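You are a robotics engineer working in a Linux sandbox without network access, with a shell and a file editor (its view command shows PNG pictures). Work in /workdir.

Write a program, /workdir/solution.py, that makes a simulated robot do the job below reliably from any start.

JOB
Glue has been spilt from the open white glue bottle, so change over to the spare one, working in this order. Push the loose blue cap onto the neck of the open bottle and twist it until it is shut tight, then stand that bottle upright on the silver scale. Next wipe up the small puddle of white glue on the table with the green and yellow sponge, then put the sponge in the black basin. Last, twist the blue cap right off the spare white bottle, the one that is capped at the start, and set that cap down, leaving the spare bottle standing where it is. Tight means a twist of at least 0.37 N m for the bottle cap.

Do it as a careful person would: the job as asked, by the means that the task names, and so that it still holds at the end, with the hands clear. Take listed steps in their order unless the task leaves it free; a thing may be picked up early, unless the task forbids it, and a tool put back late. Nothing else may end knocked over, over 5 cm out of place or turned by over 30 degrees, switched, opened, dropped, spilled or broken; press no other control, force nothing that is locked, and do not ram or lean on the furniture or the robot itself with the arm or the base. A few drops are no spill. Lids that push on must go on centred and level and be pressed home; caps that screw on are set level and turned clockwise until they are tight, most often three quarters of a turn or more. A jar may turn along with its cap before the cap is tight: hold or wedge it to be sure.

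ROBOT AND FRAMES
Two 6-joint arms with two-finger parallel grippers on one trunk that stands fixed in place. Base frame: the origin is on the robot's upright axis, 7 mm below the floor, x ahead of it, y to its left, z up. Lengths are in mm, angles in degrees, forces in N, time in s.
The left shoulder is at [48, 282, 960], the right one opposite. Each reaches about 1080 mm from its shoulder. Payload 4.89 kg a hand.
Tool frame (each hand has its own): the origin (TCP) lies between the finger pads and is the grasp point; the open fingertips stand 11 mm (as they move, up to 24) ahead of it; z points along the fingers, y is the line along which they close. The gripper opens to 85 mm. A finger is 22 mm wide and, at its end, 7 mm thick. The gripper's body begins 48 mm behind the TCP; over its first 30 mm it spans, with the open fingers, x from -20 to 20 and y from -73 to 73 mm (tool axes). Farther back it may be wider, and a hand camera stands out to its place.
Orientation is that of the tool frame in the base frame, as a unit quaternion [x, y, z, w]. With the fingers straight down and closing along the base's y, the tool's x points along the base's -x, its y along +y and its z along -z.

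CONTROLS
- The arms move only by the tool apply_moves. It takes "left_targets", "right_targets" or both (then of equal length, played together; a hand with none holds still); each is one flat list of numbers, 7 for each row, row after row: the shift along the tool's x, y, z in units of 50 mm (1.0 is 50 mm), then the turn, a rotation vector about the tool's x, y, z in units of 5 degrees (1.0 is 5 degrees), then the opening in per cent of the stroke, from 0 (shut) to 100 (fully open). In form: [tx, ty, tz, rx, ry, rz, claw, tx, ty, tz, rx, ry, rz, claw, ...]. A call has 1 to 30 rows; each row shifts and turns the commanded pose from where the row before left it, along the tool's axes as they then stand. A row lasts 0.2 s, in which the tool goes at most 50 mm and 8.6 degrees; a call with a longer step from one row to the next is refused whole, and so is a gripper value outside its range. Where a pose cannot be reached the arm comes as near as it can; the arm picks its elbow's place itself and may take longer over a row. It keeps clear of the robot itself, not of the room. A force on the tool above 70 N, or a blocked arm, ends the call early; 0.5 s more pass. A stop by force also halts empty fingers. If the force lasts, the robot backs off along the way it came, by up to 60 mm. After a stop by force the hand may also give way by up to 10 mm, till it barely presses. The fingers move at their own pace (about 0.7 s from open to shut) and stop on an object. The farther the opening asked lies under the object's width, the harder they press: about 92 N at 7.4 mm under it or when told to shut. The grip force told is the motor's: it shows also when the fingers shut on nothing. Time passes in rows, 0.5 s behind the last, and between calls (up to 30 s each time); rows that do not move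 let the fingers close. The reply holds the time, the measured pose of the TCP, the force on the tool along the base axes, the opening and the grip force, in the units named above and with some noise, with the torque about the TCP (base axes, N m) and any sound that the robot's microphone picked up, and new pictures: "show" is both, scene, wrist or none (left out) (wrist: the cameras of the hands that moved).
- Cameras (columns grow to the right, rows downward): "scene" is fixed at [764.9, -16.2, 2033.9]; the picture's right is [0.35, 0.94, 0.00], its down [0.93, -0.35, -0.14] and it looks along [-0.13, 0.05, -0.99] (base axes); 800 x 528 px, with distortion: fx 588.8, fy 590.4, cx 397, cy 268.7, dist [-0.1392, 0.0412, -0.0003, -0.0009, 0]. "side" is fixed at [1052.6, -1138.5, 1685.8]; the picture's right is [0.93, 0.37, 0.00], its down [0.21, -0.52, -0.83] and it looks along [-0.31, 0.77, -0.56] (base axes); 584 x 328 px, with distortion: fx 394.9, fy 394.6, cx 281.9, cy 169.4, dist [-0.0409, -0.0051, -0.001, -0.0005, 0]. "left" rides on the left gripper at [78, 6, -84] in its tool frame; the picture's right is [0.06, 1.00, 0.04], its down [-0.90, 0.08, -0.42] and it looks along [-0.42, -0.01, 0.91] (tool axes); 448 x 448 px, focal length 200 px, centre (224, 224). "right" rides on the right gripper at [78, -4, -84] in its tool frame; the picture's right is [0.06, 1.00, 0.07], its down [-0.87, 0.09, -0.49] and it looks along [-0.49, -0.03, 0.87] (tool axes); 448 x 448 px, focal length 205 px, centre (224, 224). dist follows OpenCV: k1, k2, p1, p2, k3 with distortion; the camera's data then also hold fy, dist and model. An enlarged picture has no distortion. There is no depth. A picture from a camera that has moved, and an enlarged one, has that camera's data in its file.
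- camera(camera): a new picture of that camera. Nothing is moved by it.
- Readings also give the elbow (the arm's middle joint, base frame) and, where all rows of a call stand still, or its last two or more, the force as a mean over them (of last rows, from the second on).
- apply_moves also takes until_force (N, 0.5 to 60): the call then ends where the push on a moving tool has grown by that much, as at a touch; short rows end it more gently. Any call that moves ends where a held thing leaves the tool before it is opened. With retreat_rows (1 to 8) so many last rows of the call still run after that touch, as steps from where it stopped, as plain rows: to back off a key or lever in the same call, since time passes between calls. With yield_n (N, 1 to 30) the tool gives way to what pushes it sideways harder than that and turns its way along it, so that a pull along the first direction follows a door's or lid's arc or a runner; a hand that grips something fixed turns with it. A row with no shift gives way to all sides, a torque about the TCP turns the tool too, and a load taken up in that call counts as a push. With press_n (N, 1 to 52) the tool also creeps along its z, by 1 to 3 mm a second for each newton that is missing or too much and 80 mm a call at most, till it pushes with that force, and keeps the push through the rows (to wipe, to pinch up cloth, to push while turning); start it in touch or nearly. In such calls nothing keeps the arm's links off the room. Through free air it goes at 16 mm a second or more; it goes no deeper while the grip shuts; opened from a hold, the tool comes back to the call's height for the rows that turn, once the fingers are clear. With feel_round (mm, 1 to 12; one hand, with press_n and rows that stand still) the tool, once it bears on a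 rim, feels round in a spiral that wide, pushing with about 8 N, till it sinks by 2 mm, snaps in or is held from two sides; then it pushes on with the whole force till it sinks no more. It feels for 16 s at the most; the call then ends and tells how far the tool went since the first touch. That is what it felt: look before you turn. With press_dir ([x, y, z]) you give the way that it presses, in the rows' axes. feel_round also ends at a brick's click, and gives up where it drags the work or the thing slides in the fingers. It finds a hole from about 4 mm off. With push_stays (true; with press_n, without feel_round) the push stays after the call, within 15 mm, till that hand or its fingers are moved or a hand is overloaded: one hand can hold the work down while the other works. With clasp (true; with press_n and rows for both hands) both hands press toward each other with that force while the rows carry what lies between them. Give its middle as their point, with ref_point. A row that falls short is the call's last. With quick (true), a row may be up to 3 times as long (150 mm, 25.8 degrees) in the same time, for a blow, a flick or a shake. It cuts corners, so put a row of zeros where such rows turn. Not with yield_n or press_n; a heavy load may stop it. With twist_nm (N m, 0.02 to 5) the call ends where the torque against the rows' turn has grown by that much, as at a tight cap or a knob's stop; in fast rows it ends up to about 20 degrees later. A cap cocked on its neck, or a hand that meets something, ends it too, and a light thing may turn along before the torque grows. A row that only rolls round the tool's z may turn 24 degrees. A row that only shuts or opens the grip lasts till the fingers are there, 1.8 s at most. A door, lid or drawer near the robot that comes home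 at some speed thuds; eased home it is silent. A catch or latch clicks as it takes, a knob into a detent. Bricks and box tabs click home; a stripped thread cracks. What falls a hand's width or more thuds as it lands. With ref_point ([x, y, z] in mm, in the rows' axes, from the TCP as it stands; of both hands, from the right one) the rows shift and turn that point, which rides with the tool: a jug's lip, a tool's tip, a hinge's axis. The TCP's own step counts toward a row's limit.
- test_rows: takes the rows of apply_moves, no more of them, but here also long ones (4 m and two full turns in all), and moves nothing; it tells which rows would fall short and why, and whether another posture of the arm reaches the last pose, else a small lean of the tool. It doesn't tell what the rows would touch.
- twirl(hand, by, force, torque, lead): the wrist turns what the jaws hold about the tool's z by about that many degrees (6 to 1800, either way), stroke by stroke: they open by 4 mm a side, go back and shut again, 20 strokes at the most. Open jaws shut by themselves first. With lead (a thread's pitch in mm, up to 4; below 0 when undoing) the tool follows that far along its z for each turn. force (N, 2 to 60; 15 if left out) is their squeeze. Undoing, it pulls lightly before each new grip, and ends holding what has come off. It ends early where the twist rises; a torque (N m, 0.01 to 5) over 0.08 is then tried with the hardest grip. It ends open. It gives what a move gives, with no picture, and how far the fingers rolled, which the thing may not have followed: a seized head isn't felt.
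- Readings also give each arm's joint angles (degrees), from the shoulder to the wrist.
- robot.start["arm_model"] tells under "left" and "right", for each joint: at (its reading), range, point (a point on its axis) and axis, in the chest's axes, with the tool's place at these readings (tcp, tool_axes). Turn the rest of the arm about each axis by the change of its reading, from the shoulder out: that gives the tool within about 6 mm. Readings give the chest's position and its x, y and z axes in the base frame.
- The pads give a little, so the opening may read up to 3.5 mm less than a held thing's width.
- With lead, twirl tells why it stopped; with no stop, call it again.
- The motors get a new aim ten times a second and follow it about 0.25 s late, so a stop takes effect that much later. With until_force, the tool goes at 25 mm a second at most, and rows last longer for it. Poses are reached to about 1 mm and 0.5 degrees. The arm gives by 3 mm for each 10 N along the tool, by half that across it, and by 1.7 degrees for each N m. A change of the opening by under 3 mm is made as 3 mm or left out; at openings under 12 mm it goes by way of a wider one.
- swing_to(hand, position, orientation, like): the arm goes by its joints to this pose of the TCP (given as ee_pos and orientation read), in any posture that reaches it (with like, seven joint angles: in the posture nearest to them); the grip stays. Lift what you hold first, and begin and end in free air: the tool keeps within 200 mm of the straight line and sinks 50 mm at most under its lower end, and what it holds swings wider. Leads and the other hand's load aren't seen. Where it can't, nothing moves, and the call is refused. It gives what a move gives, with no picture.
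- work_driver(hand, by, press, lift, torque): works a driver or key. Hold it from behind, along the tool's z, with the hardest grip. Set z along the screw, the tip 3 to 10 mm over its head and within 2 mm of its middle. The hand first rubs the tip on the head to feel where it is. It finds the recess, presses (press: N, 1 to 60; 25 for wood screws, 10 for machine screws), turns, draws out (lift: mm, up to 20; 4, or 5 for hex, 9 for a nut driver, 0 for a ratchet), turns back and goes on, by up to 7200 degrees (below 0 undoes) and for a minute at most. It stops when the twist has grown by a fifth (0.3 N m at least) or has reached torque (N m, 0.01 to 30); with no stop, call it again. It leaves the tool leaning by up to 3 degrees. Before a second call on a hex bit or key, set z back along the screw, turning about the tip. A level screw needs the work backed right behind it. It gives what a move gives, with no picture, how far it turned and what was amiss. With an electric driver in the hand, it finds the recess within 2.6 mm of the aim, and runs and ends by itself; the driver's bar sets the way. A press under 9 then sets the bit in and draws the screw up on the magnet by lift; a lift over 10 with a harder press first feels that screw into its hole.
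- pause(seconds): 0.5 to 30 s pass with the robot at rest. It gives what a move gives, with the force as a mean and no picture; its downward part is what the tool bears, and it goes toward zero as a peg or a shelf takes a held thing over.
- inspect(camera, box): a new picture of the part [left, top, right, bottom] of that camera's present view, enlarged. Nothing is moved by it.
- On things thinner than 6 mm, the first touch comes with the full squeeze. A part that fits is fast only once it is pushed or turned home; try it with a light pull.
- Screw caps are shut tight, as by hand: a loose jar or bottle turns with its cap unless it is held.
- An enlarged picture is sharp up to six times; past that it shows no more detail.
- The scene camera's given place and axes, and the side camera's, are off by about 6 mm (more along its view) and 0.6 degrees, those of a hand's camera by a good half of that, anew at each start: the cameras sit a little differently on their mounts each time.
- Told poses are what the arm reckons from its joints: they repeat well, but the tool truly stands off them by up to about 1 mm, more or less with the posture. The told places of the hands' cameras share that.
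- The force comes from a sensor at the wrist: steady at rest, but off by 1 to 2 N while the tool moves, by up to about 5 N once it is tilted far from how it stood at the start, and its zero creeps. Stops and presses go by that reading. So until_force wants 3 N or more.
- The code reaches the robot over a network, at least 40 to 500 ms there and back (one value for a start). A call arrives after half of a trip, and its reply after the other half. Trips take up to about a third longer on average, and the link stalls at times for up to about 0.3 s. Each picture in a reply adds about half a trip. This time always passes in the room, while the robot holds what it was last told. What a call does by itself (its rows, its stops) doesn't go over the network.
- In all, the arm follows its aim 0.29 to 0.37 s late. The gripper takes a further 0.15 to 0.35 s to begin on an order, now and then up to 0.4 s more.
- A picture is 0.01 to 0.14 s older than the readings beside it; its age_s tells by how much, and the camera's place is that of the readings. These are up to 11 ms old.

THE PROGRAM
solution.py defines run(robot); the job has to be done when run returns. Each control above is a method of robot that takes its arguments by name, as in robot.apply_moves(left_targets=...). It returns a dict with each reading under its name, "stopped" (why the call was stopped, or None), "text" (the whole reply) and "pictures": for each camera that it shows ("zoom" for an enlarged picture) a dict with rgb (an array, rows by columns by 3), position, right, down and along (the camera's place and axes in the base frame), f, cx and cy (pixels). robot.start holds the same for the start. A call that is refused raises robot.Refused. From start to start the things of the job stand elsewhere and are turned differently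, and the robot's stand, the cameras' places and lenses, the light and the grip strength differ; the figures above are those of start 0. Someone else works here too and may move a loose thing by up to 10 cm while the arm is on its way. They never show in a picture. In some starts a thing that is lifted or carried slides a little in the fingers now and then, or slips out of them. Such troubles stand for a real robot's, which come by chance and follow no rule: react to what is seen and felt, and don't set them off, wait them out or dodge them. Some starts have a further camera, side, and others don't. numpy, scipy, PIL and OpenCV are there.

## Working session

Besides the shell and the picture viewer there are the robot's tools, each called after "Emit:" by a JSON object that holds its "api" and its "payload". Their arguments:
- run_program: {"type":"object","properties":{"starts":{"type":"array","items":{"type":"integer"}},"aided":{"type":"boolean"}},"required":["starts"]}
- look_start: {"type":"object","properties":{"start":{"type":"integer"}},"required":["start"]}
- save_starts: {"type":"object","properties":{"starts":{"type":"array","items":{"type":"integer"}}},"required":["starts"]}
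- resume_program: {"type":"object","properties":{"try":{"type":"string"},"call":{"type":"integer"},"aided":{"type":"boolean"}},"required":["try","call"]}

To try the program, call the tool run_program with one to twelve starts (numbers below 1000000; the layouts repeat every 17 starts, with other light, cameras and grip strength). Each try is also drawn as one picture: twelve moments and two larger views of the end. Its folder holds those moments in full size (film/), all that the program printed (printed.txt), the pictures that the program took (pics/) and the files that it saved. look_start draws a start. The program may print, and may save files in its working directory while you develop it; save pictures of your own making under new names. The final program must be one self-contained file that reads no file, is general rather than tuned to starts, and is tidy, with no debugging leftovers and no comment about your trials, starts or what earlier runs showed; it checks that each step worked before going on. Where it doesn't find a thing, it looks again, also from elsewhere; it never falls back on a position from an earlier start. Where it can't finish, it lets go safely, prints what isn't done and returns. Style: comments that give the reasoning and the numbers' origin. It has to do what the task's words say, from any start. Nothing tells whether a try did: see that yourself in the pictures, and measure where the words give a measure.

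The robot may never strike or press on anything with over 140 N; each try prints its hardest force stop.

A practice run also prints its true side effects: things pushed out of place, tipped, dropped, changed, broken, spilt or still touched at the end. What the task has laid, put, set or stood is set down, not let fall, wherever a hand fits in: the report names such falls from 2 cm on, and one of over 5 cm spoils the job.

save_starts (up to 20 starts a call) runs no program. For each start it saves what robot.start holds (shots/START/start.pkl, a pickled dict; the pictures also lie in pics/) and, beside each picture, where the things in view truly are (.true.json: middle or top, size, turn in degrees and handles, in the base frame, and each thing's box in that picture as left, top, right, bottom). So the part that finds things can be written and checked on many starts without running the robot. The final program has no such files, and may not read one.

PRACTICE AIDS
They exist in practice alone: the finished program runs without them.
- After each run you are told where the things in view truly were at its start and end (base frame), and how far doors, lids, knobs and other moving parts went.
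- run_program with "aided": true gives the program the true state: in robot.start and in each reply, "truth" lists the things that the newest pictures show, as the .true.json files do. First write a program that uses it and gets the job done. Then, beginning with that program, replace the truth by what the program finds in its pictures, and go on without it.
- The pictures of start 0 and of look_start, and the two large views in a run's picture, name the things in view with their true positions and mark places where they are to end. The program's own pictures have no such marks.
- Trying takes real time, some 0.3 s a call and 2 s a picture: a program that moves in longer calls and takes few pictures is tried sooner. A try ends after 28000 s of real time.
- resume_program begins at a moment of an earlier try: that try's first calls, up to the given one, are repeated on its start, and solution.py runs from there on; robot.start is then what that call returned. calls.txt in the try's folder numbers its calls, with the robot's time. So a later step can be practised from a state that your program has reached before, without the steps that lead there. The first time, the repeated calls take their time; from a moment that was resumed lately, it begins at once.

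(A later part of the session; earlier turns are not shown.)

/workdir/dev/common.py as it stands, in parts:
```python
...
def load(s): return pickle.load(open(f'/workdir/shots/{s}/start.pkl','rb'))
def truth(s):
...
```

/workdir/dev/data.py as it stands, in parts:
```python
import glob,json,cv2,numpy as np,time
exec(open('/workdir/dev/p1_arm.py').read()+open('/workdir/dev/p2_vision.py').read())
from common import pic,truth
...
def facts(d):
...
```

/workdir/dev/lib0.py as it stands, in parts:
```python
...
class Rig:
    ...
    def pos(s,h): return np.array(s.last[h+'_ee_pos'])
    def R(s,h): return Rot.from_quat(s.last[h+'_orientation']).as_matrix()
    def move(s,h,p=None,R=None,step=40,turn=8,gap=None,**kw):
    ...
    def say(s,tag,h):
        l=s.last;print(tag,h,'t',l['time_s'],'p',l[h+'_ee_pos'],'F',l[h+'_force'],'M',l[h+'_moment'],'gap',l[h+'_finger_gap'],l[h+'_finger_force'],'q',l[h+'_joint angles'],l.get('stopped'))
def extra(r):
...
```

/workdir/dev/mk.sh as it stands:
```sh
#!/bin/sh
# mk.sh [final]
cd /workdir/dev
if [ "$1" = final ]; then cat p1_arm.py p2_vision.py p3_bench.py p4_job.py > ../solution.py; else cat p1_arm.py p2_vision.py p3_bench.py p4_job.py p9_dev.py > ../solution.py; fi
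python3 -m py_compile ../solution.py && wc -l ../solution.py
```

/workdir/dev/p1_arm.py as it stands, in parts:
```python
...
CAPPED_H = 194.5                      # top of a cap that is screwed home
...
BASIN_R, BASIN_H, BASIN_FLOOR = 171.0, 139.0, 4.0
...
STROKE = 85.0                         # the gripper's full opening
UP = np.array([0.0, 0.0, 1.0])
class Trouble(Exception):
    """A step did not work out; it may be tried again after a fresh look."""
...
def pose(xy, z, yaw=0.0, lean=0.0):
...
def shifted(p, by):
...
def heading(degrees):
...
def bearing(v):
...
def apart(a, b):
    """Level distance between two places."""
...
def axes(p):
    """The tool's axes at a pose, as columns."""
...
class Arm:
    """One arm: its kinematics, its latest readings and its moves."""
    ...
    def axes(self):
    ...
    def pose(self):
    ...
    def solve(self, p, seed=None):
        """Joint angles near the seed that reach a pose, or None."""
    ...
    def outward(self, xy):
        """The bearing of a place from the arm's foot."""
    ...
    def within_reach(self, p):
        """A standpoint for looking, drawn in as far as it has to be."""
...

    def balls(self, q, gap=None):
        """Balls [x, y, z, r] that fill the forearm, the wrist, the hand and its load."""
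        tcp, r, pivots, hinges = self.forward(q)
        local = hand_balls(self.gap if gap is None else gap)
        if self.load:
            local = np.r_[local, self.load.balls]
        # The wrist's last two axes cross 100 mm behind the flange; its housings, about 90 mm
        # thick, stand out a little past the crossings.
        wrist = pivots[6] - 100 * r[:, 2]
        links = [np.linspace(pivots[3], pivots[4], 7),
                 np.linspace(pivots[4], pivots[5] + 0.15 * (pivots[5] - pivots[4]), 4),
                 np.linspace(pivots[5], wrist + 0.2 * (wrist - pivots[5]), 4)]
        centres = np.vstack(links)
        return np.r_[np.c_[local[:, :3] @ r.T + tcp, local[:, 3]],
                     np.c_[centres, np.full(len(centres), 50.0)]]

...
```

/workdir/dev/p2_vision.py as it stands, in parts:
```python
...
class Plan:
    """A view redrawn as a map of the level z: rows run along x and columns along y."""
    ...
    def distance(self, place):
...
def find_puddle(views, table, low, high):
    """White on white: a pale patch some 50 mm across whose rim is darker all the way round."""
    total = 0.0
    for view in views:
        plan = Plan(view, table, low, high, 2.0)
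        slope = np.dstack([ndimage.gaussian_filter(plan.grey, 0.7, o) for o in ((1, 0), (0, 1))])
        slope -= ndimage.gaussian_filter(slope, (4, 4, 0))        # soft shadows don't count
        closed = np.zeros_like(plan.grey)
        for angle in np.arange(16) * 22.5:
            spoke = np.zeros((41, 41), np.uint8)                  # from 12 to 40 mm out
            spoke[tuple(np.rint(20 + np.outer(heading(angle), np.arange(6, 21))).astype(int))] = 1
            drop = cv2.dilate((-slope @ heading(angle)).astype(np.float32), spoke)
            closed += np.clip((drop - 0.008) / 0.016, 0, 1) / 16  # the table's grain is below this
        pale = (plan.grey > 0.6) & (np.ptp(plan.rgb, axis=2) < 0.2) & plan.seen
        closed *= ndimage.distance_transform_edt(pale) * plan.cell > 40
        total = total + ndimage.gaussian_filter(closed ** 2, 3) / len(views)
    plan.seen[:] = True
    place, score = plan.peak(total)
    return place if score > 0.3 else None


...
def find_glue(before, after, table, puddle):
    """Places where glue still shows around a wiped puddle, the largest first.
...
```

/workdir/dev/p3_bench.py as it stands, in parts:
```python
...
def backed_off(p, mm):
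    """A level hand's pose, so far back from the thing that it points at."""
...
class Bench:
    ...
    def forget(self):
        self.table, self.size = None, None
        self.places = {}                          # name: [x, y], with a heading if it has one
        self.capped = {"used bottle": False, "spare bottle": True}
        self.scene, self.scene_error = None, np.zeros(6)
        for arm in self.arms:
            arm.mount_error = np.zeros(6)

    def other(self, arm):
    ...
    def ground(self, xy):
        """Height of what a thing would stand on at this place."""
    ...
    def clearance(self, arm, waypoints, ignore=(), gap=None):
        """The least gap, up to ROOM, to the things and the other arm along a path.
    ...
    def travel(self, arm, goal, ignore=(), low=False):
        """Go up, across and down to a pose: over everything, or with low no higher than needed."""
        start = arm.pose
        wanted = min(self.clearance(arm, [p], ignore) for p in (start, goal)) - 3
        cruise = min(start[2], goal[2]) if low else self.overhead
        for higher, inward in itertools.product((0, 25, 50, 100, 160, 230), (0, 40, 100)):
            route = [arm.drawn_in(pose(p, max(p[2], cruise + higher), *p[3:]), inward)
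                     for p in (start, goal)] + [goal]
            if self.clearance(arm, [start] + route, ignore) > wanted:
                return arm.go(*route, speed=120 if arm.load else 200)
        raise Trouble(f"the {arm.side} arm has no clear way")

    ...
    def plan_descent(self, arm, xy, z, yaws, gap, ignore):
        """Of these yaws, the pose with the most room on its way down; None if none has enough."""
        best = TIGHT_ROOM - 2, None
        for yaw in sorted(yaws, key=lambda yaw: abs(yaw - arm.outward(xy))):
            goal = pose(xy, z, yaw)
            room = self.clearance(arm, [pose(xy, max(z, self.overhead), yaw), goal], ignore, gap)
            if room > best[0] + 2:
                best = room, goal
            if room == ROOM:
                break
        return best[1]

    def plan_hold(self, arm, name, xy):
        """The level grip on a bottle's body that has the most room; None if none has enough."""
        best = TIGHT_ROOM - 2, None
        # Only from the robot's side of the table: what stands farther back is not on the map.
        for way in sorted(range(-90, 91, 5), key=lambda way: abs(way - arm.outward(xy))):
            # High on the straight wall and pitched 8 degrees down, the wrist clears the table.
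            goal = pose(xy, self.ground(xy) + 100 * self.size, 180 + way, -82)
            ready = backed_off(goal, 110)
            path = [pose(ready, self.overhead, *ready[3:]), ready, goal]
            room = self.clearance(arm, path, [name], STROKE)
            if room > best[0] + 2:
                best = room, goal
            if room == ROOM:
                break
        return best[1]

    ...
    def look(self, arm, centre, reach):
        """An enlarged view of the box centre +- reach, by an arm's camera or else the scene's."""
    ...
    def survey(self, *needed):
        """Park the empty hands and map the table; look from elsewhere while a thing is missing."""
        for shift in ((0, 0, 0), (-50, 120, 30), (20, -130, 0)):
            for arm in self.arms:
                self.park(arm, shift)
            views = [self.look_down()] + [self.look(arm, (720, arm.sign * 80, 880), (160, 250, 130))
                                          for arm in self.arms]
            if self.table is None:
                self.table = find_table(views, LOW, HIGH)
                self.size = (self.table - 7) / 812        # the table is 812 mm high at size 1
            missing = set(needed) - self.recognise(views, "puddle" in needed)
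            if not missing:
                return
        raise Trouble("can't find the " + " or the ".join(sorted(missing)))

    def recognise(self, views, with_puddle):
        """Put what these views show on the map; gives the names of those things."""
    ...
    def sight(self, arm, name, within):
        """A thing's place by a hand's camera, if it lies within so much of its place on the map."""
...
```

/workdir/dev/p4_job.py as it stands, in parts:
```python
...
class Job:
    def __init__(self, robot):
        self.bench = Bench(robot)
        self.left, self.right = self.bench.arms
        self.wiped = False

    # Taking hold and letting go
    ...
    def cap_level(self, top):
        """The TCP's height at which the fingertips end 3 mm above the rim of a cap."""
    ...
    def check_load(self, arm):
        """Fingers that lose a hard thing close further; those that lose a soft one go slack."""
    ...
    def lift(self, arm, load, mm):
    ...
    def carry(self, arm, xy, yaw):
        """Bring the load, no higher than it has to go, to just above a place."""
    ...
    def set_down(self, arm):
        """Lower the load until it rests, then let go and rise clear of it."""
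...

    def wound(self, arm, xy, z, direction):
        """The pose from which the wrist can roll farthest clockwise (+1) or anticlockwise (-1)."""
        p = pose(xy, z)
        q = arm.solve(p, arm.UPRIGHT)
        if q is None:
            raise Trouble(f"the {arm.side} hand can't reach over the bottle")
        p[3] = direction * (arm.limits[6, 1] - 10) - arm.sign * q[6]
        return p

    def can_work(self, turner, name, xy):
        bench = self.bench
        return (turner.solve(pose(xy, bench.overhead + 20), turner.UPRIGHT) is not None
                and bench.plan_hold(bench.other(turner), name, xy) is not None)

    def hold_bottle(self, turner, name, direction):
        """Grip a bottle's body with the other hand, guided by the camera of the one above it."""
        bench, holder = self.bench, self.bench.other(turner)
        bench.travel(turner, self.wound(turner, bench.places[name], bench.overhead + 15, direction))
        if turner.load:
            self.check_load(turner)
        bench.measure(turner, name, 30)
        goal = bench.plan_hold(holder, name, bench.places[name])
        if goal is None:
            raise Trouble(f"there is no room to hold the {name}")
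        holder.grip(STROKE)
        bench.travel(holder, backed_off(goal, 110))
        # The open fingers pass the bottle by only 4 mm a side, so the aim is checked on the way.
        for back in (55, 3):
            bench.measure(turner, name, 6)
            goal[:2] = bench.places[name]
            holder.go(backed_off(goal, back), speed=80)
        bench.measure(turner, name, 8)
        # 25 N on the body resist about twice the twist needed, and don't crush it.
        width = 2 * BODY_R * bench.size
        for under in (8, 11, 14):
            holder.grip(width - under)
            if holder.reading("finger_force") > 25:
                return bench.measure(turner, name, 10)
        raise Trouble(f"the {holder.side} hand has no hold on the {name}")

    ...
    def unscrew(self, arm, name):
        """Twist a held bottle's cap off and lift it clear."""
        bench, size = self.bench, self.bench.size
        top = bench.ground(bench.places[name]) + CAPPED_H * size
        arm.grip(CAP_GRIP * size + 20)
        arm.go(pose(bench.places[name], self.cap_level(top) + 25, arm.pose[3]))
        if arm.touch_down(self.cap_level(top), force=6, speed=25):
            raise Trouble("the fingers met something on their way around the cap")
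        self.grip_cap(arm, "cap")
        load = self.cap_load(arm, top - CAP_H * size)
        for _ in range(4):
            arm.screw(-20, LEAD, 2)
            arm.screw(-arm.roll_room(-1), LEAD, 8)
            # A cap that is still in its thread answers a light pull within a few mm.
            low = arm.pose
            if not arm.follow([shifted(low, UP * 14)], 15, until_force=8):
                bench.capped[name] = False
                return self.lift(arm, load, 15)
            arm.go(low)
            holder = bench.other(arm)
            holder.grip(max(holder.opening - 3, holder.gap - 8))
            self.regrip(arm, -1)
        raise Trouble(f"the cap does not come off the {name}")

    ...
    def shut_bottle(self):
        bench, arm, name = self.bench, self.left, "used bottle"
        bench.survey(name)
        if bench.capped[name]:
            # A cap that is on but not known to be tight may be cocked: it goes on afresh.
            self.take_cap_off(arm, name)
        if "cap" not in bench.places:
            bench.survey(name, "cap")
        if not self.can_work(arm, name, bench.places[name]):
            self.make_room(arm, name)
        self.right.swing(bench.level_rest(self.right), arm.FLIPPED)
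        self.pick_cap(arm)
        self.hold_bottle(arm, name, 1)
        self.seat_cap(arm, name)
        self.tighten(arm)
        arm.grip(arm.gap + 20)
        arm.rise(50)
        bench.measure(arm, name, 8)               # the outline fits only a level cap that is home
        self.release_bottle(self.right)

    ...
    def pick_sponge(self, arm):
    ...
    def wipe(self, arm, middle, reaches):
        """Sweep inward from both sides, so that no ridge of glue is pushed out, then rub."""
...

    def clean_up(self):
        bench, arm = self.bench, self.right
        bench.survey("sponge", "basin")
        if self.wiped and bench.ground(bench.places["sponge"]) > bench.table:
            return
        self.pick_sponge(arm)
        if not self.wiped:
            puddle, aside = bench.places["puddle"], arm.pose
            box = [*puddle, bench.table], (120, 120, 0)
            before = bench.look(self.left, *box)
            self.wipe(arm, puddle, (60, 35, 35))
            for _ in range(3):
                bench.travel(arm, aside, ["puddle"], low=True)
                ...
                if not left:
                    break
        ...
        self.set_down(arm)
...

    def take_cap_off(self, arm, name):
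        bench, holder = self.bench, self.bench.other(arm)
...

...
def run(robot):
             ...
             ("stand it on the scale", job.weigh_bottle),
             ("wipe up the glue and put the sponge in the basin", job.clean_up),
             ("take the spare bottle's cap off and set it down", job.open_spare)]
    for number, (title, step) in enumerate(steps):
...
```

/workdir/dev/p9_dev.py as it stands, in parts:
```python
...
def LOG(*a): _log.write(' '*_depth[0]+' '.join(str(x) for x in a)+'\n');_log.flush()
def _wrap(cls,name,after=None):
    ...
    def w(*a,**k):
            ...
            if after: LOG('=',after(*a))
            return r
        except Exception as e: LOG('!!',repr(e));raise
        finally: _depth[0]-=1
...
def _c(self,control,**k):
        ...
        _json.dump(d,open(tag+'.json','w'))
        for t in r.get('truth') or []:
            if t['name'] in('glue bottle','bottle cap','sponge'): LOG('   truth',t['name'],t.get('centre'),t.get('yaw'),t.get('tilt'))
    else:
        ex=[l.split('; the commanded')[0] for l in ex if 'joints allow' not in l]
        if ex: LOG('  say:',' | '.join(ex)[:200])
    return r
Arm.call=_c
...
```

View /tmp/a.png

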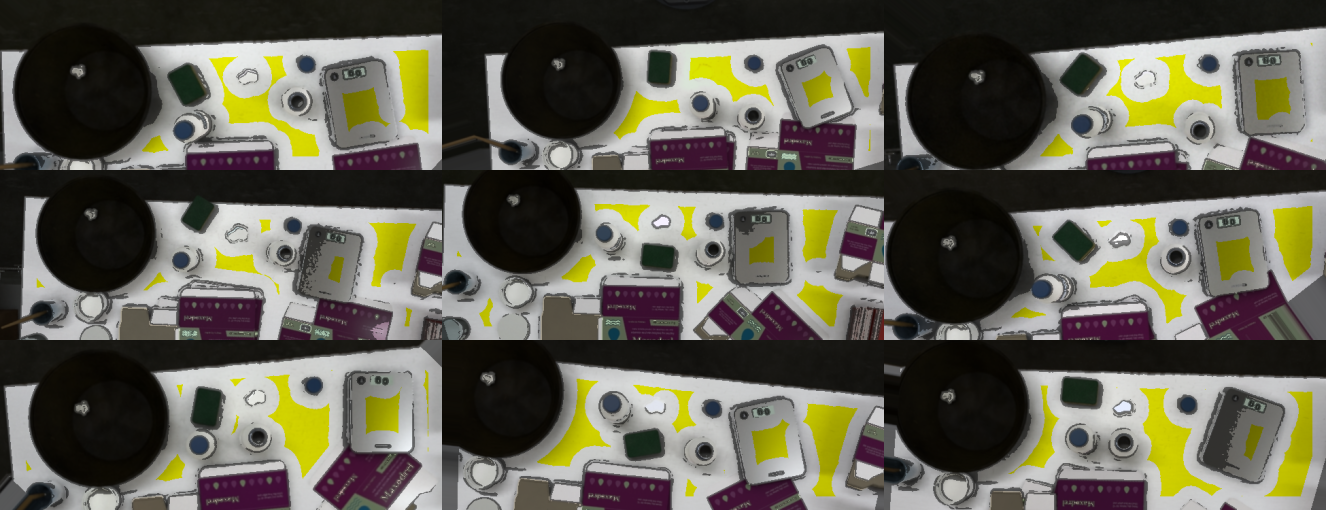

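```bash
cd /workdir/runs/013_start0 && python3 ../../dev/mont.py 4 340 z061_left.png z093_left.png z109_right.png z112_left.png z150_left.png z152_right.png z153_right.png z051_left.png
```

```text
(no output)
```

View /tmp/a.png

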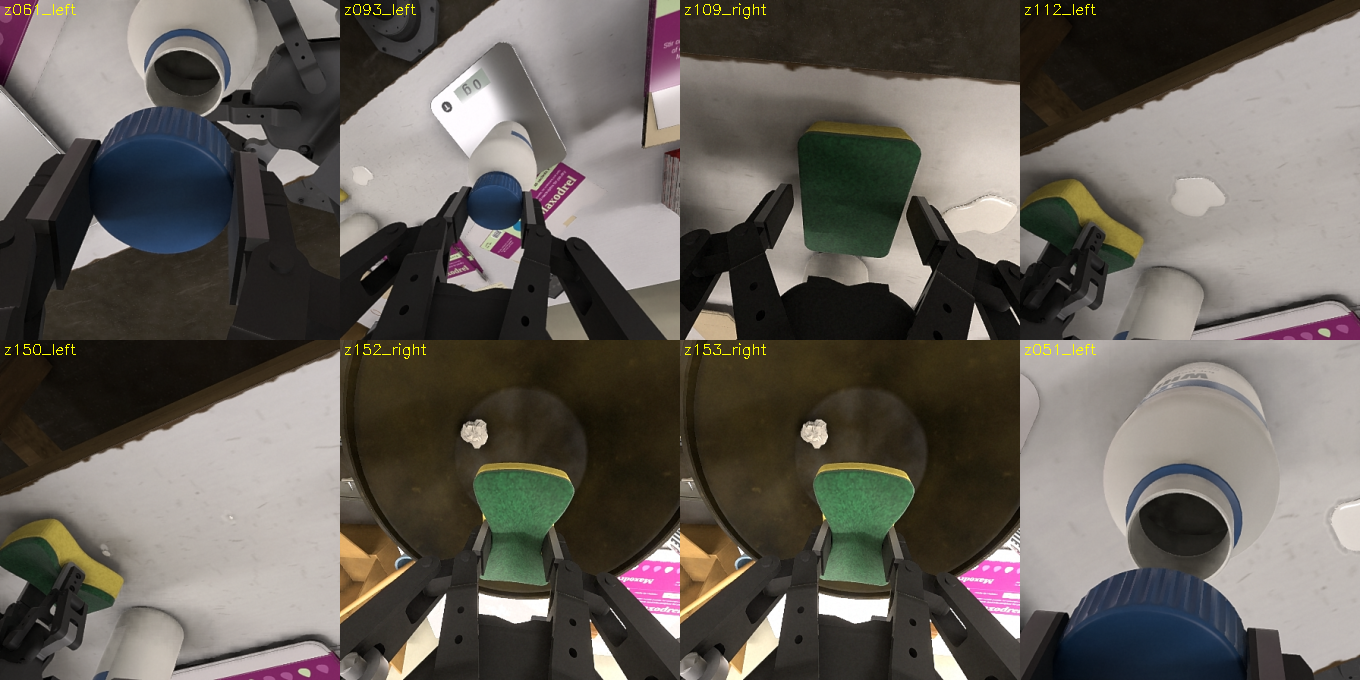

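```bash
cd /workdir && cat > dev/ed.py <<'E'
def sub(f,a,b,n=1):
    f='/workdir/dev/'+f;p=open(f).read();assert p.count(a)>=1,('missing',a[:60]);assert n==0 or p.count(a)==n,('count',p.count(a),a[:60]);open(f,'w').write(p.replace(a,b))
def span(f,a,z,b):
    f='/workdir/dev/'+f;p=open(f).read();assert p.count(a)==1,('count',p.count(a),a[:60]);i=p.index(a);k=p.index(z,i+1) if z else len(p);open(f,'w').write(p[:i]+b+p[k:])
A,V,B,J='p1_arm.py','p2_vision.py','p3_bench.py','p4_job.py'
E
cd dev && python3 - <<'E'
from ed import *
sub(V,"astype(np.float32), spoke)","astype(np.float32), spoke, borderValue=0)")
sub(B,'''        self.scene, self.scene_error = None, np.zeros(6)
''','''        self.scene, self.scene_error = None, np.zeros(6)
        self.fresh = set()                        # what was seen since the hands last set out
''')
sub(B,'''        start = arm.pose
        wanted''','''        start, self.fresh = arm.pose, set()
        wanted''')
sub(B,'''        for shift in ((0, 0, 0), (-50, 120, 30), (20, -130, 0)):
''','''        if self.fresh >= set(needed):
            return
        for shift in ((0, 0, 0), (-50, 120, 30), (20, -130, 0)):
''')
sub(B,'''            missing = set(needed) - self.recognise(views, "puddle" in needed)
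''','''            self.fresh = self.recognise(views, "puddle" in needed)
            missing = set(needed) - self.fresh
''')
span(J,'    def clean_up(self):','    def take_cap_off','''    def wipe_up(self):
        bench, arm = self.bench, self.right
        bench.survey("sponge", "basin")
        self.pick_sponge(arm)
        # Held high, the sponge is out of the way of the other hand's slanting view.
        puddle, aside = bench.places["puddle"], shifted(arm.pose, UP * 130)

        def view():
            bench.travel(arm, aside, low=True)
            self.check_load(arm)
            return bench.look(self.left, [*puddle, bench.table], (100, 100, 0))

        before = view()
        self.wipe(arm, puddle, (60, 35, 35))
        for _ in range(4):
            drops = find_glue(before, view(), bench.table, puddle)
            if not drops:
                return
            self.wipe(arm, drops[0], (35,))

    def basin_spot(self):
        """Near the middle of the basin's floor, a little away from any pale litter on it."""
        bench = self.bench
        basin = bench.places["basin"]
        floor = Plan(bench.scene, bench.ground(basin), basin - 110, basin + 110, 2.0)
        litter = floor.xy[(floor.rgb.min(2) > 0.4) & (floor.distance(basin) < 110 * bench.size)]
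        return basin + 12 * heading(bearing(basin - litter.mean(0))) if len(litter) else basin

    def stow_sponge(self):
        bench, arm = self.bench, self.right
        if not arm.load:
            bench.survey("sponge", "basin")
            self.pick_sponge(arm)
        spot, basin = self.basin_spot(), bench.places["basin"]
        over_rim = bench.table + BASIN_H * bench.size + arm.load.hang + 30
        bench.travel(arm, pose(spot, over_rim, arm.outward(spot)), low=True)
        seen = bench.sight(None, "basin", 125)
        if seen is not None and apart(seen, basin) > 15:
            bench.places["basin"], spot = seen, spot + seen - basin
        self.carry(arm, spot, arm.pose[3])
        self.set_down(arm)
        bench.survey("sponge", "basin")
        if apart(bench.places["sponge"], bench.places["basin"]) > 100 * bench.size:
            raise Trouble("the sponge is not in the basin")

''')
sub(J,'''             ("wipe up the glue and put the sponge in the basin", job.clean_up),
''','''             ("wipe up the glue", job.wipe_up),
             ("put the sponge in the basin", job.stow_sponge),
''')
sub(J,"        self.wiped = False\n","")
E
./mk.sh
```

```text
1430 ../solution.py
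```

Emit:
{"api": "run_program", "payload": {"starts": [0,4,8,15], "aided": true}}

```text
start 0: the program ran to its end; ended at 435 s after 240 calls; force stops 0; side effects: none; picture: runs/014_start0/film.png
truly, at the start (base frame, mm): glue bottle middle [795.0, 79.0, 918.0], turned 118.0 degrees; kitchen scale pan top [757.0, 370.0, 842.0], turned -83.0 degrees; sponge middle [667.0, -118.0, 839.0]; black basin top [729.0, -420.0, 826.0], turned -79.0 degrees; glue bottle middle [800.0, -118.0, 918.0], turned 16.0 degrees; kitchen scale tare button middle [654.0, 298.0, 843.0], slid to -0.0 (shut 0.0, open 2.0); bottle cap middle [643.0, 183.0, 831.0], turned -142.0 degrees
truly, at the end (base frame, mm): glue bottle middle [755.0, 377.0, 938.0], turned 116.0 degrees; kitchen scale pan top [757.0, 370.0, 842.0], turned -83.0 degrees; sponge middle [742.0, -406.0, 844.0]; black basin top [729.0, -420.0, 826.0], turned -79.0 degrees; glue bottle middle [805.0, -117.0, 918.0], turned 15.0 degrees; bottle cap middle [755.0, 377.0, 1028.0], turned 112.0 degrees; kitchen scale tare button middle [654.0, 298.0, 843.0], slid to -0.0 (shut 0.0, open 2.0); bottle cap middle [721.0, -154.0, 831.0], turned -162.0 degrees
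truly, parts that move: kitchen scale tare button slides from 0 (shut) to 2 (open) mm: -0 at the start, -0 to -0 on the way, -0 at the end; tuck flap turns from 0 (shut) to 90 (open) degrees: 0 at the start, 0 to 0 on the way, -0 at the end; tuck flap turns from 0 (shut) to 90 (open) degrees: 0 at the start, 0 to 0 on the way, 0 at the end; tuck flap turns from 0 (shut) to 90 (open) degrees: 0 at the start, 0 to 0 on the way, 0 at the end; lid panel turns from 0 (shut) to -90 (open) degrees: 0.3 at the start, 0.3 to 0.3 on the way, 0.3 at the end; outer dust flap turns from 0 (shut) to 90 (open) degrees: 0 at the start, 0 to 0 on the way, 0 at the end; lid panel turns from 0 (shut) to -90 (open) degrees: 0.2 at the start, 0.2 to 0.2 on the way, 0.2 at the end; lid panel turns from 0 (shut) to -90 (open) degrees: 0.1 at the start, 0.1 to 0.1 on the way, 0.1 at the end
Done: find the things
Done: cap the open bottle
Done: stand it on the scale
Done: wipe up the glue
Done: put the sponge in the basin
Done: take the spare bottle's cap off and set it down
t 434.6 calls 240 cpu 11

start 4: the program ran to its end; ended at 361 s after 195 calls; force stops 0; side effects: none; picture: runs/014_start4/film.png
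truly, at the start (base frame, mm): glue bottle middle [814.0, 275.0, 902.0], turned 107.0 degrees; kitchen scale pan top [739.0, 486.0, 825.0], turned -86.0 degrees; sponge middle [668.0, -61.0, 823.0]; black basin top [741.0, -299.0, 810.0], turned -92.0 degrees; glue bottle middle [798.0, -15.0, 902.0], turned 161.0 degrees; bottle cap middle [798.0, -15.0, 992.0], turned 161.0 degrees; basin middle [741.0, -299.0, 876.0], turned -92.0 degrees; crumpled tissue middle [676.0, -362.0, 823.0], turned -92.0 degrees; bottle cap middle [637.0, 306.0, 815.0], turned -133.0 degrees; kitchen scale tare button middle [632.0, 418.0, 827.0], slid to -0.0 (shut 0.0, open 2.0)
truly, at the end (base frame, mm): glue bottle middle [739.0, 488.0, 921.0], turned 105.0 degrees; kitchen scale pan top [739.0, 486.0, 825.0], turned -86.0 degrees; sponge middle [764.0, -305.0, 828.0]; black basin top [741.0, -299.0, 810.0], turned -92.0 degrees; glue bottle middle [798.0, -15.0, 902.0], turned 161.0 degrees; bottle cap middle [739.0, 488.0, 1011.0], turned 136.0 degrees; kitchen scale tare button middle [632.0, 418.0, 827.0], slid to -0.0 (shut 0.0, open 2.0); basin middle [741.0, -299.0, 876.0], turned -92.0 degrees; crumpled tissue middle [676.0, -362.0, 823.0], turned -92.0 degrees
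truly, parts that move: kitchen scale tare button slides from 0 (shut) to 2 (open) mm: -0 at the start, -0 to -0 on the way, -0 at the end; outer dust flap turns from 0 (shut) to 90 (open) degrees: 0 at the start, 0 to 0 on the way, 0 at the end; outer side panel turns from 180 (shut) to 90 (open) degrees: 180 at the start, 180 to 180.1 on the way, 180 at the end; tuck flap turns from 0 (shut) to 90 (open) degrees: 0 at the start, 0 to 0 on the way, 0 at the end; tuck flap turns from 0 (shut) to 90 (open) degrees: 0 at the start, 0 to 0 on the way, 0 at the end; lid panel turns from 0 (shut) to -90 (open) degrees: 0.2 at the start, 0.2 to 0.2 on the way, 0.2 at the end; lid panel turns from 0 (shut) to -90 (open) degrees: 0.1 at the start, 0.1 to 0.1 on the way, 0.1 at the end; tuck flap turns from 0 (shut) to 90 (open) degrees: 0 at the start, 0 to 0 on the way, 0 at the end
Done: find the things
Done: cap the open bottle
Done: stand it on the scale
Done: wipe up the glue
Done: put the sponge in the basin
Trying to take the spare bottle's cap off and set it down: the two hands can't both reach the spare bottle
Trying to take the spare bottle's cap off and set it down: the two hands can't both reach the spare bottle
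Trying to take the spare bottle's cap off and set it down: the two hands can't both reach the spare bottle
Trying to take the spare bottle's cap off and set it down: the two hands can't both reach the spare bottle
Trying to take the spare bottle's cap off and set it down: the two hands can't both reach the spare bottle
Not done: take the spare bottle's cap off and set it down
t 360.5 calls 195 cpu 8

start 8: the program ran to its end; ended at 442 s after 230 calls; force stops 0; side effects: none; picture: runs/014_start8/film.png
truly, at the start (base frame, mm): glue bottle middle [757.0, 46.0, 910.0], turned -96.0 degrees; kitchen scale pan top [747.0, 389.0, 835.0], turned -110.0 degrees; sponge middle [604.0, -76.0, 833.0]; black basin top [659.0, -381.0, 819.0], turned -74.0 degrees; glue bottle middle [746.0, -67.0, 910.0], turned 170.0 degrees; bottle cap middle [746.0, -67.0, 1000.0], turned 170.0 degrees; basin middle [659.0, -381.0, 885.0], turned -74.0 degrees; crumpled tissue middle [618.0, -461.0, 832.0], turned -74.0 degrees; bottle cap middle [640.0, 237.0, 824.0], turned -112.0 degrees
truly, at the end (base frame, mm): glue bottle middle [752.0, 392.0, 929.0], turned -97.0 degrees; kitchen scale pan top [747.0, 389.0, 835.0], turned -110.0 degrees; sponge middle [673.0, -369.0, 837.0]; black basin top [659.0, -381.0, 819.0], turned -74.0 degrees; glue bottle middle [751.0, -72.0, 910.0], turned 166.0 degrees; bottle cap middle [752.0, 392.0, 1019.0], turned 140.0 degrees; basin middle [659.0, -381.0, 885.0], turned -74.0 degrees; kitchen scale tare button middle [623.0, 372.0, 836.0], slid to -0.0 (shut 0.0, open 2.0); crumpled tissue middle [618.0, -461.0, 832.0], turned -74.0 degrees
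truly, parts that move: kitchen scale tare button slides from 0 (shut) to 2 (open) mm: -0 at the start, -0 to -0 on the way, -0 at the end; tuck flap turns from 0 (shut) to 90 (open) degrees: 0 at the start, 0 to 0 on the way, 0 at the end; tuck flap turns from 0 (shut) to 90 (open) degrees: 0 at the start, 0 to 0 on the way, 0 at the end; lid panel turns from 0 (shut) to -90 (open) degrees: 0.2 at the start, 0.2 to 0.2 on the way, 0.2 at the end; lid panel turns from 0 (shut) to -90 (open) degrees: 0.1 at the start, 0.1 to 0.1 on the way, 0.1 at the end; lid panel turns from 0 (shut) to -90 (open) degrees: 0.1 at the start, 0.1 to 0.1 on the way, 0.1 at the end; front panel turns from 180 (shut) to 0 (open) degrees: 180 at the start, 180 to 180 on the way, 180 at the end; front panel turns from 180 (shut) to 0 (open) degrees: 180.1 at the start, 180.1 to 180.1 on the way, 180.1 at the end
Done: find the things
Done: cap the open bottle
Done: stand it on the scale
Done: wipe up the glue
Done: put the sponge in the basin
Done: take the spare bottle's cap off and set it down
t 442.0 calls 230 cpu 10

start 15: the program ran to its end; ended at 456 s after 231 calls; force stops 0; side effects: none; picture: runs/014_start15/film.png
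truly, at the start (base frame, mm): glue bottle middle [795.0, 252.0, 797.0], turned 141.0 degrees; kitchen scale pan top [724.0, 454.0, 731.0], turned -69.0 degrees; sponge middle [650.0, -7.0, 729.0]; black basin top [697.0, -250.0, 717.0], turned -94.0 degrees; glue bottle middle [764.0, 119.0, 797.0], turned -82.0 degrees; kitchen scale tare button middle [651.0, 371.0, 731.0], slid to -0.0 (shut 0.0, open 2.0); bottle cap middle [764.0, 119.0, 877.0], turned -82.0 degrees; basin middle [697.0, -250.0, 775.0], turned -94.0 degrees; outer dust flap middle [616.0, 670.0, 810.0], turned to 0.0 degrees (shut 0.0, open 90.0); bottle cap middle [635.0, 267.0, 721.0], turned -36.0 degrees; kitchen scale middle [708.0, 448.0, 722.0], turned -69.0 degrees; outer side panel middle [682.0, 659.0, 810.0], turned to 180.0 degrees (shut 180.0, open 90.0); outer bottom flap middle [743.0, 645.0, 810.0], turned to 0.0 degrees (shut 0.0, open 90.0); crumpled tissue middle [638.0, -304.0, 728.0], turned -94.0 degrees
truly, at the end (base frame, mm): glue bottle middle [724.0, 452.0, 814.0], turned 140.0 degrees; kitchen scale pan top [724.0, 454.0, 731.0], turned -69.0 degrees; sponge middle [714.0, -239.0, 732.0]; black basin top [697.0, -250.0, 717.0], turned -94.0 degrees; glue bottle middle [764.0, 120.0, 797.0], turned -81.0 degrees; bottle cap middle [724.0, 452.0, 894.0], turned -131.0 degrees
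truly, parts that move: kitchen scale tare button slides from 0 (shut) to 2 (open) mm: -0 at the start, -0 to -0 on the way, -0 at the end; outer dust flap turns from 0 (shut) to 90 (open) degrees: 0 at the start, 0 to 0 on the way, 0 at the end; outer side panel turns from 180 (shut) to 90 (open) degrees: 180 at the start, 179.9 to 180 on the way, 179.9 at the end; outer bottom flap turns from 0 (shut) to 90 (open) degrees: 0 at the start, 0 to 0 on the way, 0 at the end; tuck flap turns from 0 (shut) to 90 (open) degrees: -0.2 at the start, -0.3 to -0.2 on the way, -0.3 at the end; tuck flap turns from 0 (shut) to 90 (open) degrees: 0 at the start, 0 to 0 on the way, 0 at the end; tuck flap turns from 0 (shut) to 90 (open) degrees: 0 at the start, 0 to 0 on the way, 0 at the end; lid panel turns from 0 (shut) to -90 (open) degrees: 0.1 at the start, 0.1 to 0.1 on the way, 0.1 at the end
Done: find the things
Done: cap the open bottle
Done: stand it on the scale
Done: wipe up the glue
Done: put the sponge in the basin
Done: take the spare bottle's cap off and set it down
t 455.6 calls 231 cpu 11
```

```bash
cd /workdir && awk '/open_spare/{f=1} f{print}' runs/014_start8/log.txt | grep -v 'truth sponge\|pic z\|truth.*, 39[0-9]\.\|truth bottle cap' | cut -c1-150 | sed -n 18,95p; cat > dev/sim.py <<'E'
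# offline Bench from a saved start
import sys,pickle,numpy as np
sys.path.insert(0,'/workdir/dev')
from data import facts
exec(''.join(open('/workdir/dev/'+f).read() for f in('p1_arm.py','p2_vision.py','p3_bench.py','p4_job.py')))
class R:
    def __init__(s,n): s.start=pickle.load(open(f'/workdir/shots/{n}/start.pkl','rb'))
def job(n):
    j=Job(R(n));b=j.bench;F=facts(f'start{n}');b.table,b.size=F['z0'],F['s']
    b.places={'used bottle':F['open'],'spare bottle':F['spare'],**{k:F[k] for k in('cap','sponge','basin','scale')}}
    for a in b.arms: put(a,pose([480,a.sign*300],1200,-a.sign*25,25))
    return j,b
def put(a,p):
    q=a.solve(p,a.FLIPPED if p[4]<-60 else a.UPRIGHT);a.readings.update({a.side+'_joint angles':q,a.side+'_ee_pos':p[:3],a.side+'_orientation':Rotation.from_matrix(axes(p)).as_quat()})
E
cd dev; python3 - <<'E'
from sim import *
j,b=job(4);a=b.right
for z in range(750,1201,50):
    r=700
    while a.solve(pose(a.pivots[0,:2]+heading(25)*r,z),a.UPRIGHT) is not None: r+=2
    print(z,r-2,end=' | ')
print()
for n in range(17):
    F=facts(f'start{n}');print(n,int(apart(F['spare'],a.pivots[0])),int(F['z0']+202*F['s']),end=' | ')
E
```

```text
   [198] grip 85.0
    = p[ 540.   220.1 1164.3  154.9  -82. ] F[ 0.1 -0.5 -2.3] Mz 0.17 gap 85.2 ff 0.1 t 377.2
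   [199] travel L [655.9  -4.4 915.3 145.  -82. ]
   [200] sight R spare bottle 20
       truth glue bottle [746.0, -67.0, 910.0] 170.0 0
    -> [746.  -67.4]
   [202] sight R spare bottle 20
       truth glue bottle [746.0, -67.0, 910.0] 170.0 0
    -> [745.9 -67.3]
   [204] sight R spare bottle 20
       truth glue bottle [746.0, -67.0, 910.0] 170.0 0
    -> [745.8 -67.3]
   [205] grip 68.7
    = p[743.  -65.  916.  145.1 -82.1] F[-1.2  0.5 -1.4] Mz 0.16 gap 72.8 ff 47.5 t 386.6
   [206] sight R spare bottle 20
       truth glue bottle [746.0, -68.0, 910.0] 170.0 0
    -> [745.8 -68.1]
  [207] unscrew R spare bottle
   [207] grip 62.2
    = p[ 747.3  -66.  1090.3 -147.5   -0. ] F[ 0.   0.4 -0.2] Mz 0.03 gap 62.8 ff 0.2 t 388.3
   [209] touch_down 1017.5 force=6 speed=25
    -> False
    = p[ 745.6  -68.4 1017.1 -147.5   -0. ] F[0.4 0.4 0.5] Mz 0.02 gap 62.8 ff 0.0 t 391.3
   [210] grip_cap R cap
    [210] grip 0
     = p[ 745.6  -68.3 1017.3 -147.5    0.1] F[0.2 0.6 0.7] Mz 0.05 gap 42.0 ff 87.2 t 393.7
   [211] screw -20 4.0 2
    = p[ 745.8  -68.5 1017.5 -127.9   -0. ] F[0.  0.1 2.4] Mz -0.09 gap 42.0 ff 87.1 t 396.5
   [212] screw -315.0 4.0 8
    = p[ 745.7  -68.  1020.4  187.5   -0.2] F[ 0.3  0.3 -0.2] Mz 0.01 gap 42.0 ff 87.4 t 405.9
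   [215] lift R cap w42.0 h24.9 15
  [216] release_bottle L
   [216] grip 85.0
    = p[743.1 -65.  916.1 145.1 -82.1] F[-0.2 -0.1 -1.3] Mz 0.15 gap 85.2 ff 0.0 t 410.1
   [218] travel L [ 540.   220.  1164.3  155.   -82. ]
   [219] swing [ 480.  300. 1200.  -25.   25.] (10,0,0,85,85,90,10)
    = p[ 479.5  300.4 1200.2  -24.8   24.9] F[ 0.7 -1.3 -1.2] Mz 0.1 gap 85.2 ff 0.0 t 419.1
  [220] put_aside R
   [220] plan_landing R [ 745.4  -68.  1049.6  187.5   -0.4] 42 24.9 62.0
    -> [738.   22.  840.6 -60.    0. ]
   [220] carry R [738.   22.  840.6 -60.    0. ] -60.0
    [220] travel R [738.   22.  855.6 -60.    0. ] low=True
   [222] set_down R
    [222] touch_down 828.6
       say: stopped in row 9 (right hand): the force on the tool changed by as much as was asked
     -> True
     = p[737.6  22.1 841.4 -59.6  -0.4] F[0.3 0.2 1. ] Mz 0.02 gap 42.0 ff 87.2 t 434.0
    [223] grip 62.0
     = p[737.6  22.1 841.4 -59.6  -0.4] F[-0.1  0.2  0.2] Mz 0.02 gap 62.4 ff 0.0 t 435.3
  [225] sight R cap 20
      truth glue bottle [751.0, -72.0, 910.0] 166.0 0
   -> [737.5  23. ]
 [226] survey used bottle spare bottle cap
  [226] travel R [ 480. -300. 1200.   25.   25.]
     truth glue bottle [751.0, -72.0, 910.0] 166.0 0
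     truth glue bottle [751.0, -72.0, 910.0] 166.0 0
     truth glue bottle [751.0, -72.0, 910.0] 166.0 0
  = z815.7 s0.996 scale[732.5 400.8 -20. ] basin[ 667.5 -380. ] sponge[ 673.5 -370.5    4.5] puddle[650.  56.] spare bottle[751.5 -71. ] used bottle[7
750 920 | 800 916 | 850 910 | 900 900 | 950 886 | 1000 870 | 1050 850 | 1100 826 | 1150 796 | 1200 764 | 
0 799 1023 | 1 826 1018 | 2 723 892 | 3 656 895 | 4 841 1007 | 5 791 1001 | 6 785 1019 | 7 661 982 | 8 771 1014 | 9 711 1010 | 10 790 894 | 11 788 996 | 12 795 965 | 13 877 912 | 14 717 998 | 15 886 889 | 16 789 893 | 
```

```bash
cd /workdir/dev && python3 - <<'E'
from ed import *
sub(B,"[pose(xy, max(z, self.overhead), yaw), goal]","[shifted(goal, UP * 45), goal]")
sub(B,'''            ready = backed_off(goal, 110)
            path = [pose(ready, self.overhead, *ready[3:]), ready, goal]
            room = self.clearance(arm, path, [name], STROKE)
''','''            room = self.clearance(arm, [backed_off(goal, 110), goal], [name], STROKE)
''')
span(J,'    def wound(','    def hold_bottle','''    def can_work(self, turner, name, xy):
        """Whether this hand could lift the cap off a bottle there, while the other holds it."""
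        bench = self.bench
        lifted = self.cap_level(bench.ground(xy) + CAPPED_H * bench.size) + 25
        return (turner.solve(pose(xy, lifted), turner.UPRIGHT) is not None
                and bench.plan_hold(bench.other(turner), name, xy) is not None)

''')
sub(J,'''        bench.travel(turner, self.wound(turner, bench.places[name], bench.overhead + 15, direction))
''','''        above = turner.within_reach(pose(bench.places[name], bench.overhead + 15))
        bench.travel(turner, turner.wound(above, direction))
''')
sub(J,"return self.lift(arm, load, 15)","return self.lift(arm, load, 10)")
sub(A,'''    def balls(self, q, gap=None):''','''    def wound(self, p, direction):
        """A pose turned so that the wrist has the most roll left, clockwise (+1) or not (-1)."""
        roll = self.sign * self.solve(p, self.UPRIGHT)[6]
        return p + [0, 0, 0, direction * (self.limits[6, 1] - 12) - roll, 0]

    def balls(self, q, gap=None):''')
sub('p9_dev.py','''        for t in r.get('truth') or []:
            if t['name'] in('glue bottle','bottle cap','sponge'): LOG('   truth',t['name'],t.get('centre'),t.get('yaw'),t.get('tilt'))
''','')
sub('p9_dev.py','''    return r
Arm.call''','''    for t in r.get('truth') or []:
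        if t['name'] in('glue bottle','bottle cap','sponge'):
            key=f"{t['name']} {t.get('centre')} {t.get('yaw')} {t.get('tilt')}"
            if key not in _st: _st[key]=1;LOG(f"   truth[{_st['n']}]",key)
    return r
Arm.call''')
E
./mk.sh
```

```text
1429 ../solution.py
```

Emit:
{"api": "run_program", "payload": {"starts": [4,8], "aided": true}}

```text
start 4: the program ran to its end; ended at 520 s after 301 calls; force stops 0; side effects: none; picture: runs/015_start4/film.png
truly, at the start (base frame, mm): glue bottle middle [814.0, 275.0, 902.0], turned 107.0 degrees; kitchen scale pan top [739.0, 486.0, 825.0], turned -86.0 degrees; sponge middle [668.0, -61.0, 823.0]; black basin top [741.0, -299.0, 810.0], turned -92.0 degrees; glue bottle middle [798.0, -15.0, 902.0], turned 161.0 degrees; bottle cap middle [798.0, -15.0, 992.0], turned 161.0 degrees; basin middle [741.0, -299.0, 876.0], turned -92.0 degrees; crumpled tissue middle [676.0, -362.0, 823.0], turned -92.0 degrees; bottle cap middle [637.0, 306.0, 815.0], turned -133.0 degrees; kitchen scale tare button middle [632.0, 418.0, 827.0], slid to -0.0 (shut 0.0, open 2.0)
truly, at the end (base frame, mm): glue bottle middle [739.0, 487.0, 921.0], turned 108.0 degrees; kitchen scale pan top [739.0, 486.0, 825.0], turned -86.0 degrees; sponge middle [764.0, -303.0, 828.0]; black basin top [741.0, -299.0, 810.0], turned -92.0 degrees; glue bottle middle [809.0, -12.0, 902.0], turned 152.0 degrees; basin middle [741.0, -299.0, 876.0], turned -92.0 degrees; bottle cap middle [739.0, 487.0, 1011.0], turned 134.0 degrees
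truly, parts that move: kitchen scale tare button slides from 0 (shut) to 2 (open) mm: -0 at the start, -0 to -0 on the way, -0 at the end; outer dust flap turns from 0 (shut) to 90 (open) degrees: 0 at the start, 0 to 0 on the way, -0 at the end; outer side panel turns from 180 (shut) to 90 (open) degrees: 180 at the start, 180 to 180.1 on the way, 180 at the end; tuck flap turns from 0 (shut) to 90 (open) degrees: 0 at the start, 0 to 0 on the way, 0 at the end; tuck flap turns from 0 (shut) to 90 (open) degrees: 0 at the start, 0 to 0 on the way, 0 at the end; lid panel turns from 0 (shut) to -90 (open) degrees: 0.2 at the start, 0.2 to 0.2 on the way, 0.2 at the end; lid panel turns from 0 (shut) to -90 (open) degrees: 0.1 at the start, 0.1 to 0.1 on the way, 0.1 at the end; tuck flap turns from 0 (shut) to 90 (open) degrees: 0 at the start, 0 to 0 on the way, 0 at the end
Done: find the things
Done: cap the open bottle
Done: stand it on the scale
Done: wipe up the glue
Done: put the sponge in the basin
Trying to take the spare bottle's cap off and set it down: can't find the used bottle
Trying to take the spare bottle's cap off and set it down: can't find the used bottle
Trying to take the spare bottle's cap off and set it down: can't find the used bottle
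Trying to take the spare bottle's cap off and set it down: can't find the used bottle
Trying to take the spare bottle's cap off and set it down: can't find the used bottle
Not done: take the spare bottle's cap off and set it down
t 519.6 calls 301 cpu 19

start 8: the program ran to its end; ended at 304 s after 237 calls; force stops 0; side effects: sponge was laid on the spill, not wiped over it; picture: runs/015_start8/film.png
truly, at the start (base frame, mm): glue bottle middle [757.0, 46.0, 910.0], turned -96.0 degrees; kitchen scale pan top [747.0, 389.0, 835.0], turned -110.0 degrees; sponge middle [604.0, -76.0, 833.0]; black basin top [659.0, -381.0, 819.0], turned -74.0 degrees; glue bottle middle [746.0, -67.0, 910.0], turned 170.0 degrees; bottle cap middle [746.0, -67.0, 1000.0], turned 170.0 degrees; basin middle [659.0, -381.0, 885.0], turned -74.0 degrees; crumpled tissue middle [618.0, -461.0, 832.0], turned -74.0 degrees; bottle cap middle [640.0, 237.0, 824.0], turned -112.0 degrees
truly, at the end (base frame, mm): glue bottle middle [758.0, 47.0, 910.0], turned -96.0 degrees; kitchen scale pan top [747.0, 389.0, 835.0], turned -110.0 degrees; sponge middle [604.0, -76.0, 833.0]; black basin top [659.0, -381.0, 819.0], turned -74.0 degrees; glue bottle middle [746.0, -67.0, 910.0], turned 170.0 degrees; bottle cap middle [746.0, -67.0, 1000.0], turned 170.0 degrees; bottle cap middle [758.0, 47.0, 1003.0], turned 3.0 degrees; basin middle [659.0, -381.0, 885.0], turned -74.0 degrees; kitchen scale tare button middle [623.0, 372.0, 836.0], slid to -0.0 (shut 0.0, open 2.0)
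truly, parts that move: kitchen scale tare button slides from 0 (shut) to 2 (open) mm: -0 at the start, -0 to -0 on the way, -0 at the end; tuck flap turns from 0 (shut) to 90 (open) degrees: 0 at the start, 0 to 0 on the way, 0 at the end; tuck flap turns from 0 (shut) to 90 (open) degrees: 0 at the start, 0 to 0 on the way, 0 at the end; lid panel turns from 0 (shut) to -90 (open) degrees: 0.2 at the start, 0.2 to 0.2 on the way, 0.2 at the end; lid panel turns from 0 (shut) to -90 (open) degrees: 0.1 at the start, 0.1 to 0.1 on the way, 0.1 at the end; lid panel turns from 0 (shut) to -90 (open) degrees: 0.1 at the start, 0.1 to 0.1 on the way, 0.1 at the end; front panel turns from 180 (shut) to 0 (open) degrees: 180 at the start, 180 to 180 on the way, 180 at the end; front panel turns from 180 (shut) to 0 (open) degrees: 180.1 at the start, 180.1 to 180.1 on the way, 180.1 at the end
Done: find the things
Trying to cap the open bottle: the cap does not get tight
Trying to cap the open bottle: can't find the cap
Trying to cap the open bottle: can't find the cap
Trying to cap the open bottle: can't find the cap
Trying to cap the open bottle: can't find the cap
Not done: cap the open bottle; stand it on the scale; wipe up the glue; put the sponge in the basin; take the spare bottle's cap off and set it down
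t 303.9 calls 237 cpu 13
```

```bash
cd /workdir; awk '/unscrew/{f=1} f{print}' runs/015_start8/log.txt | grep -v 'pic z\| = p' | cut -c1-150 | head -50
```

```text
(no output)
```

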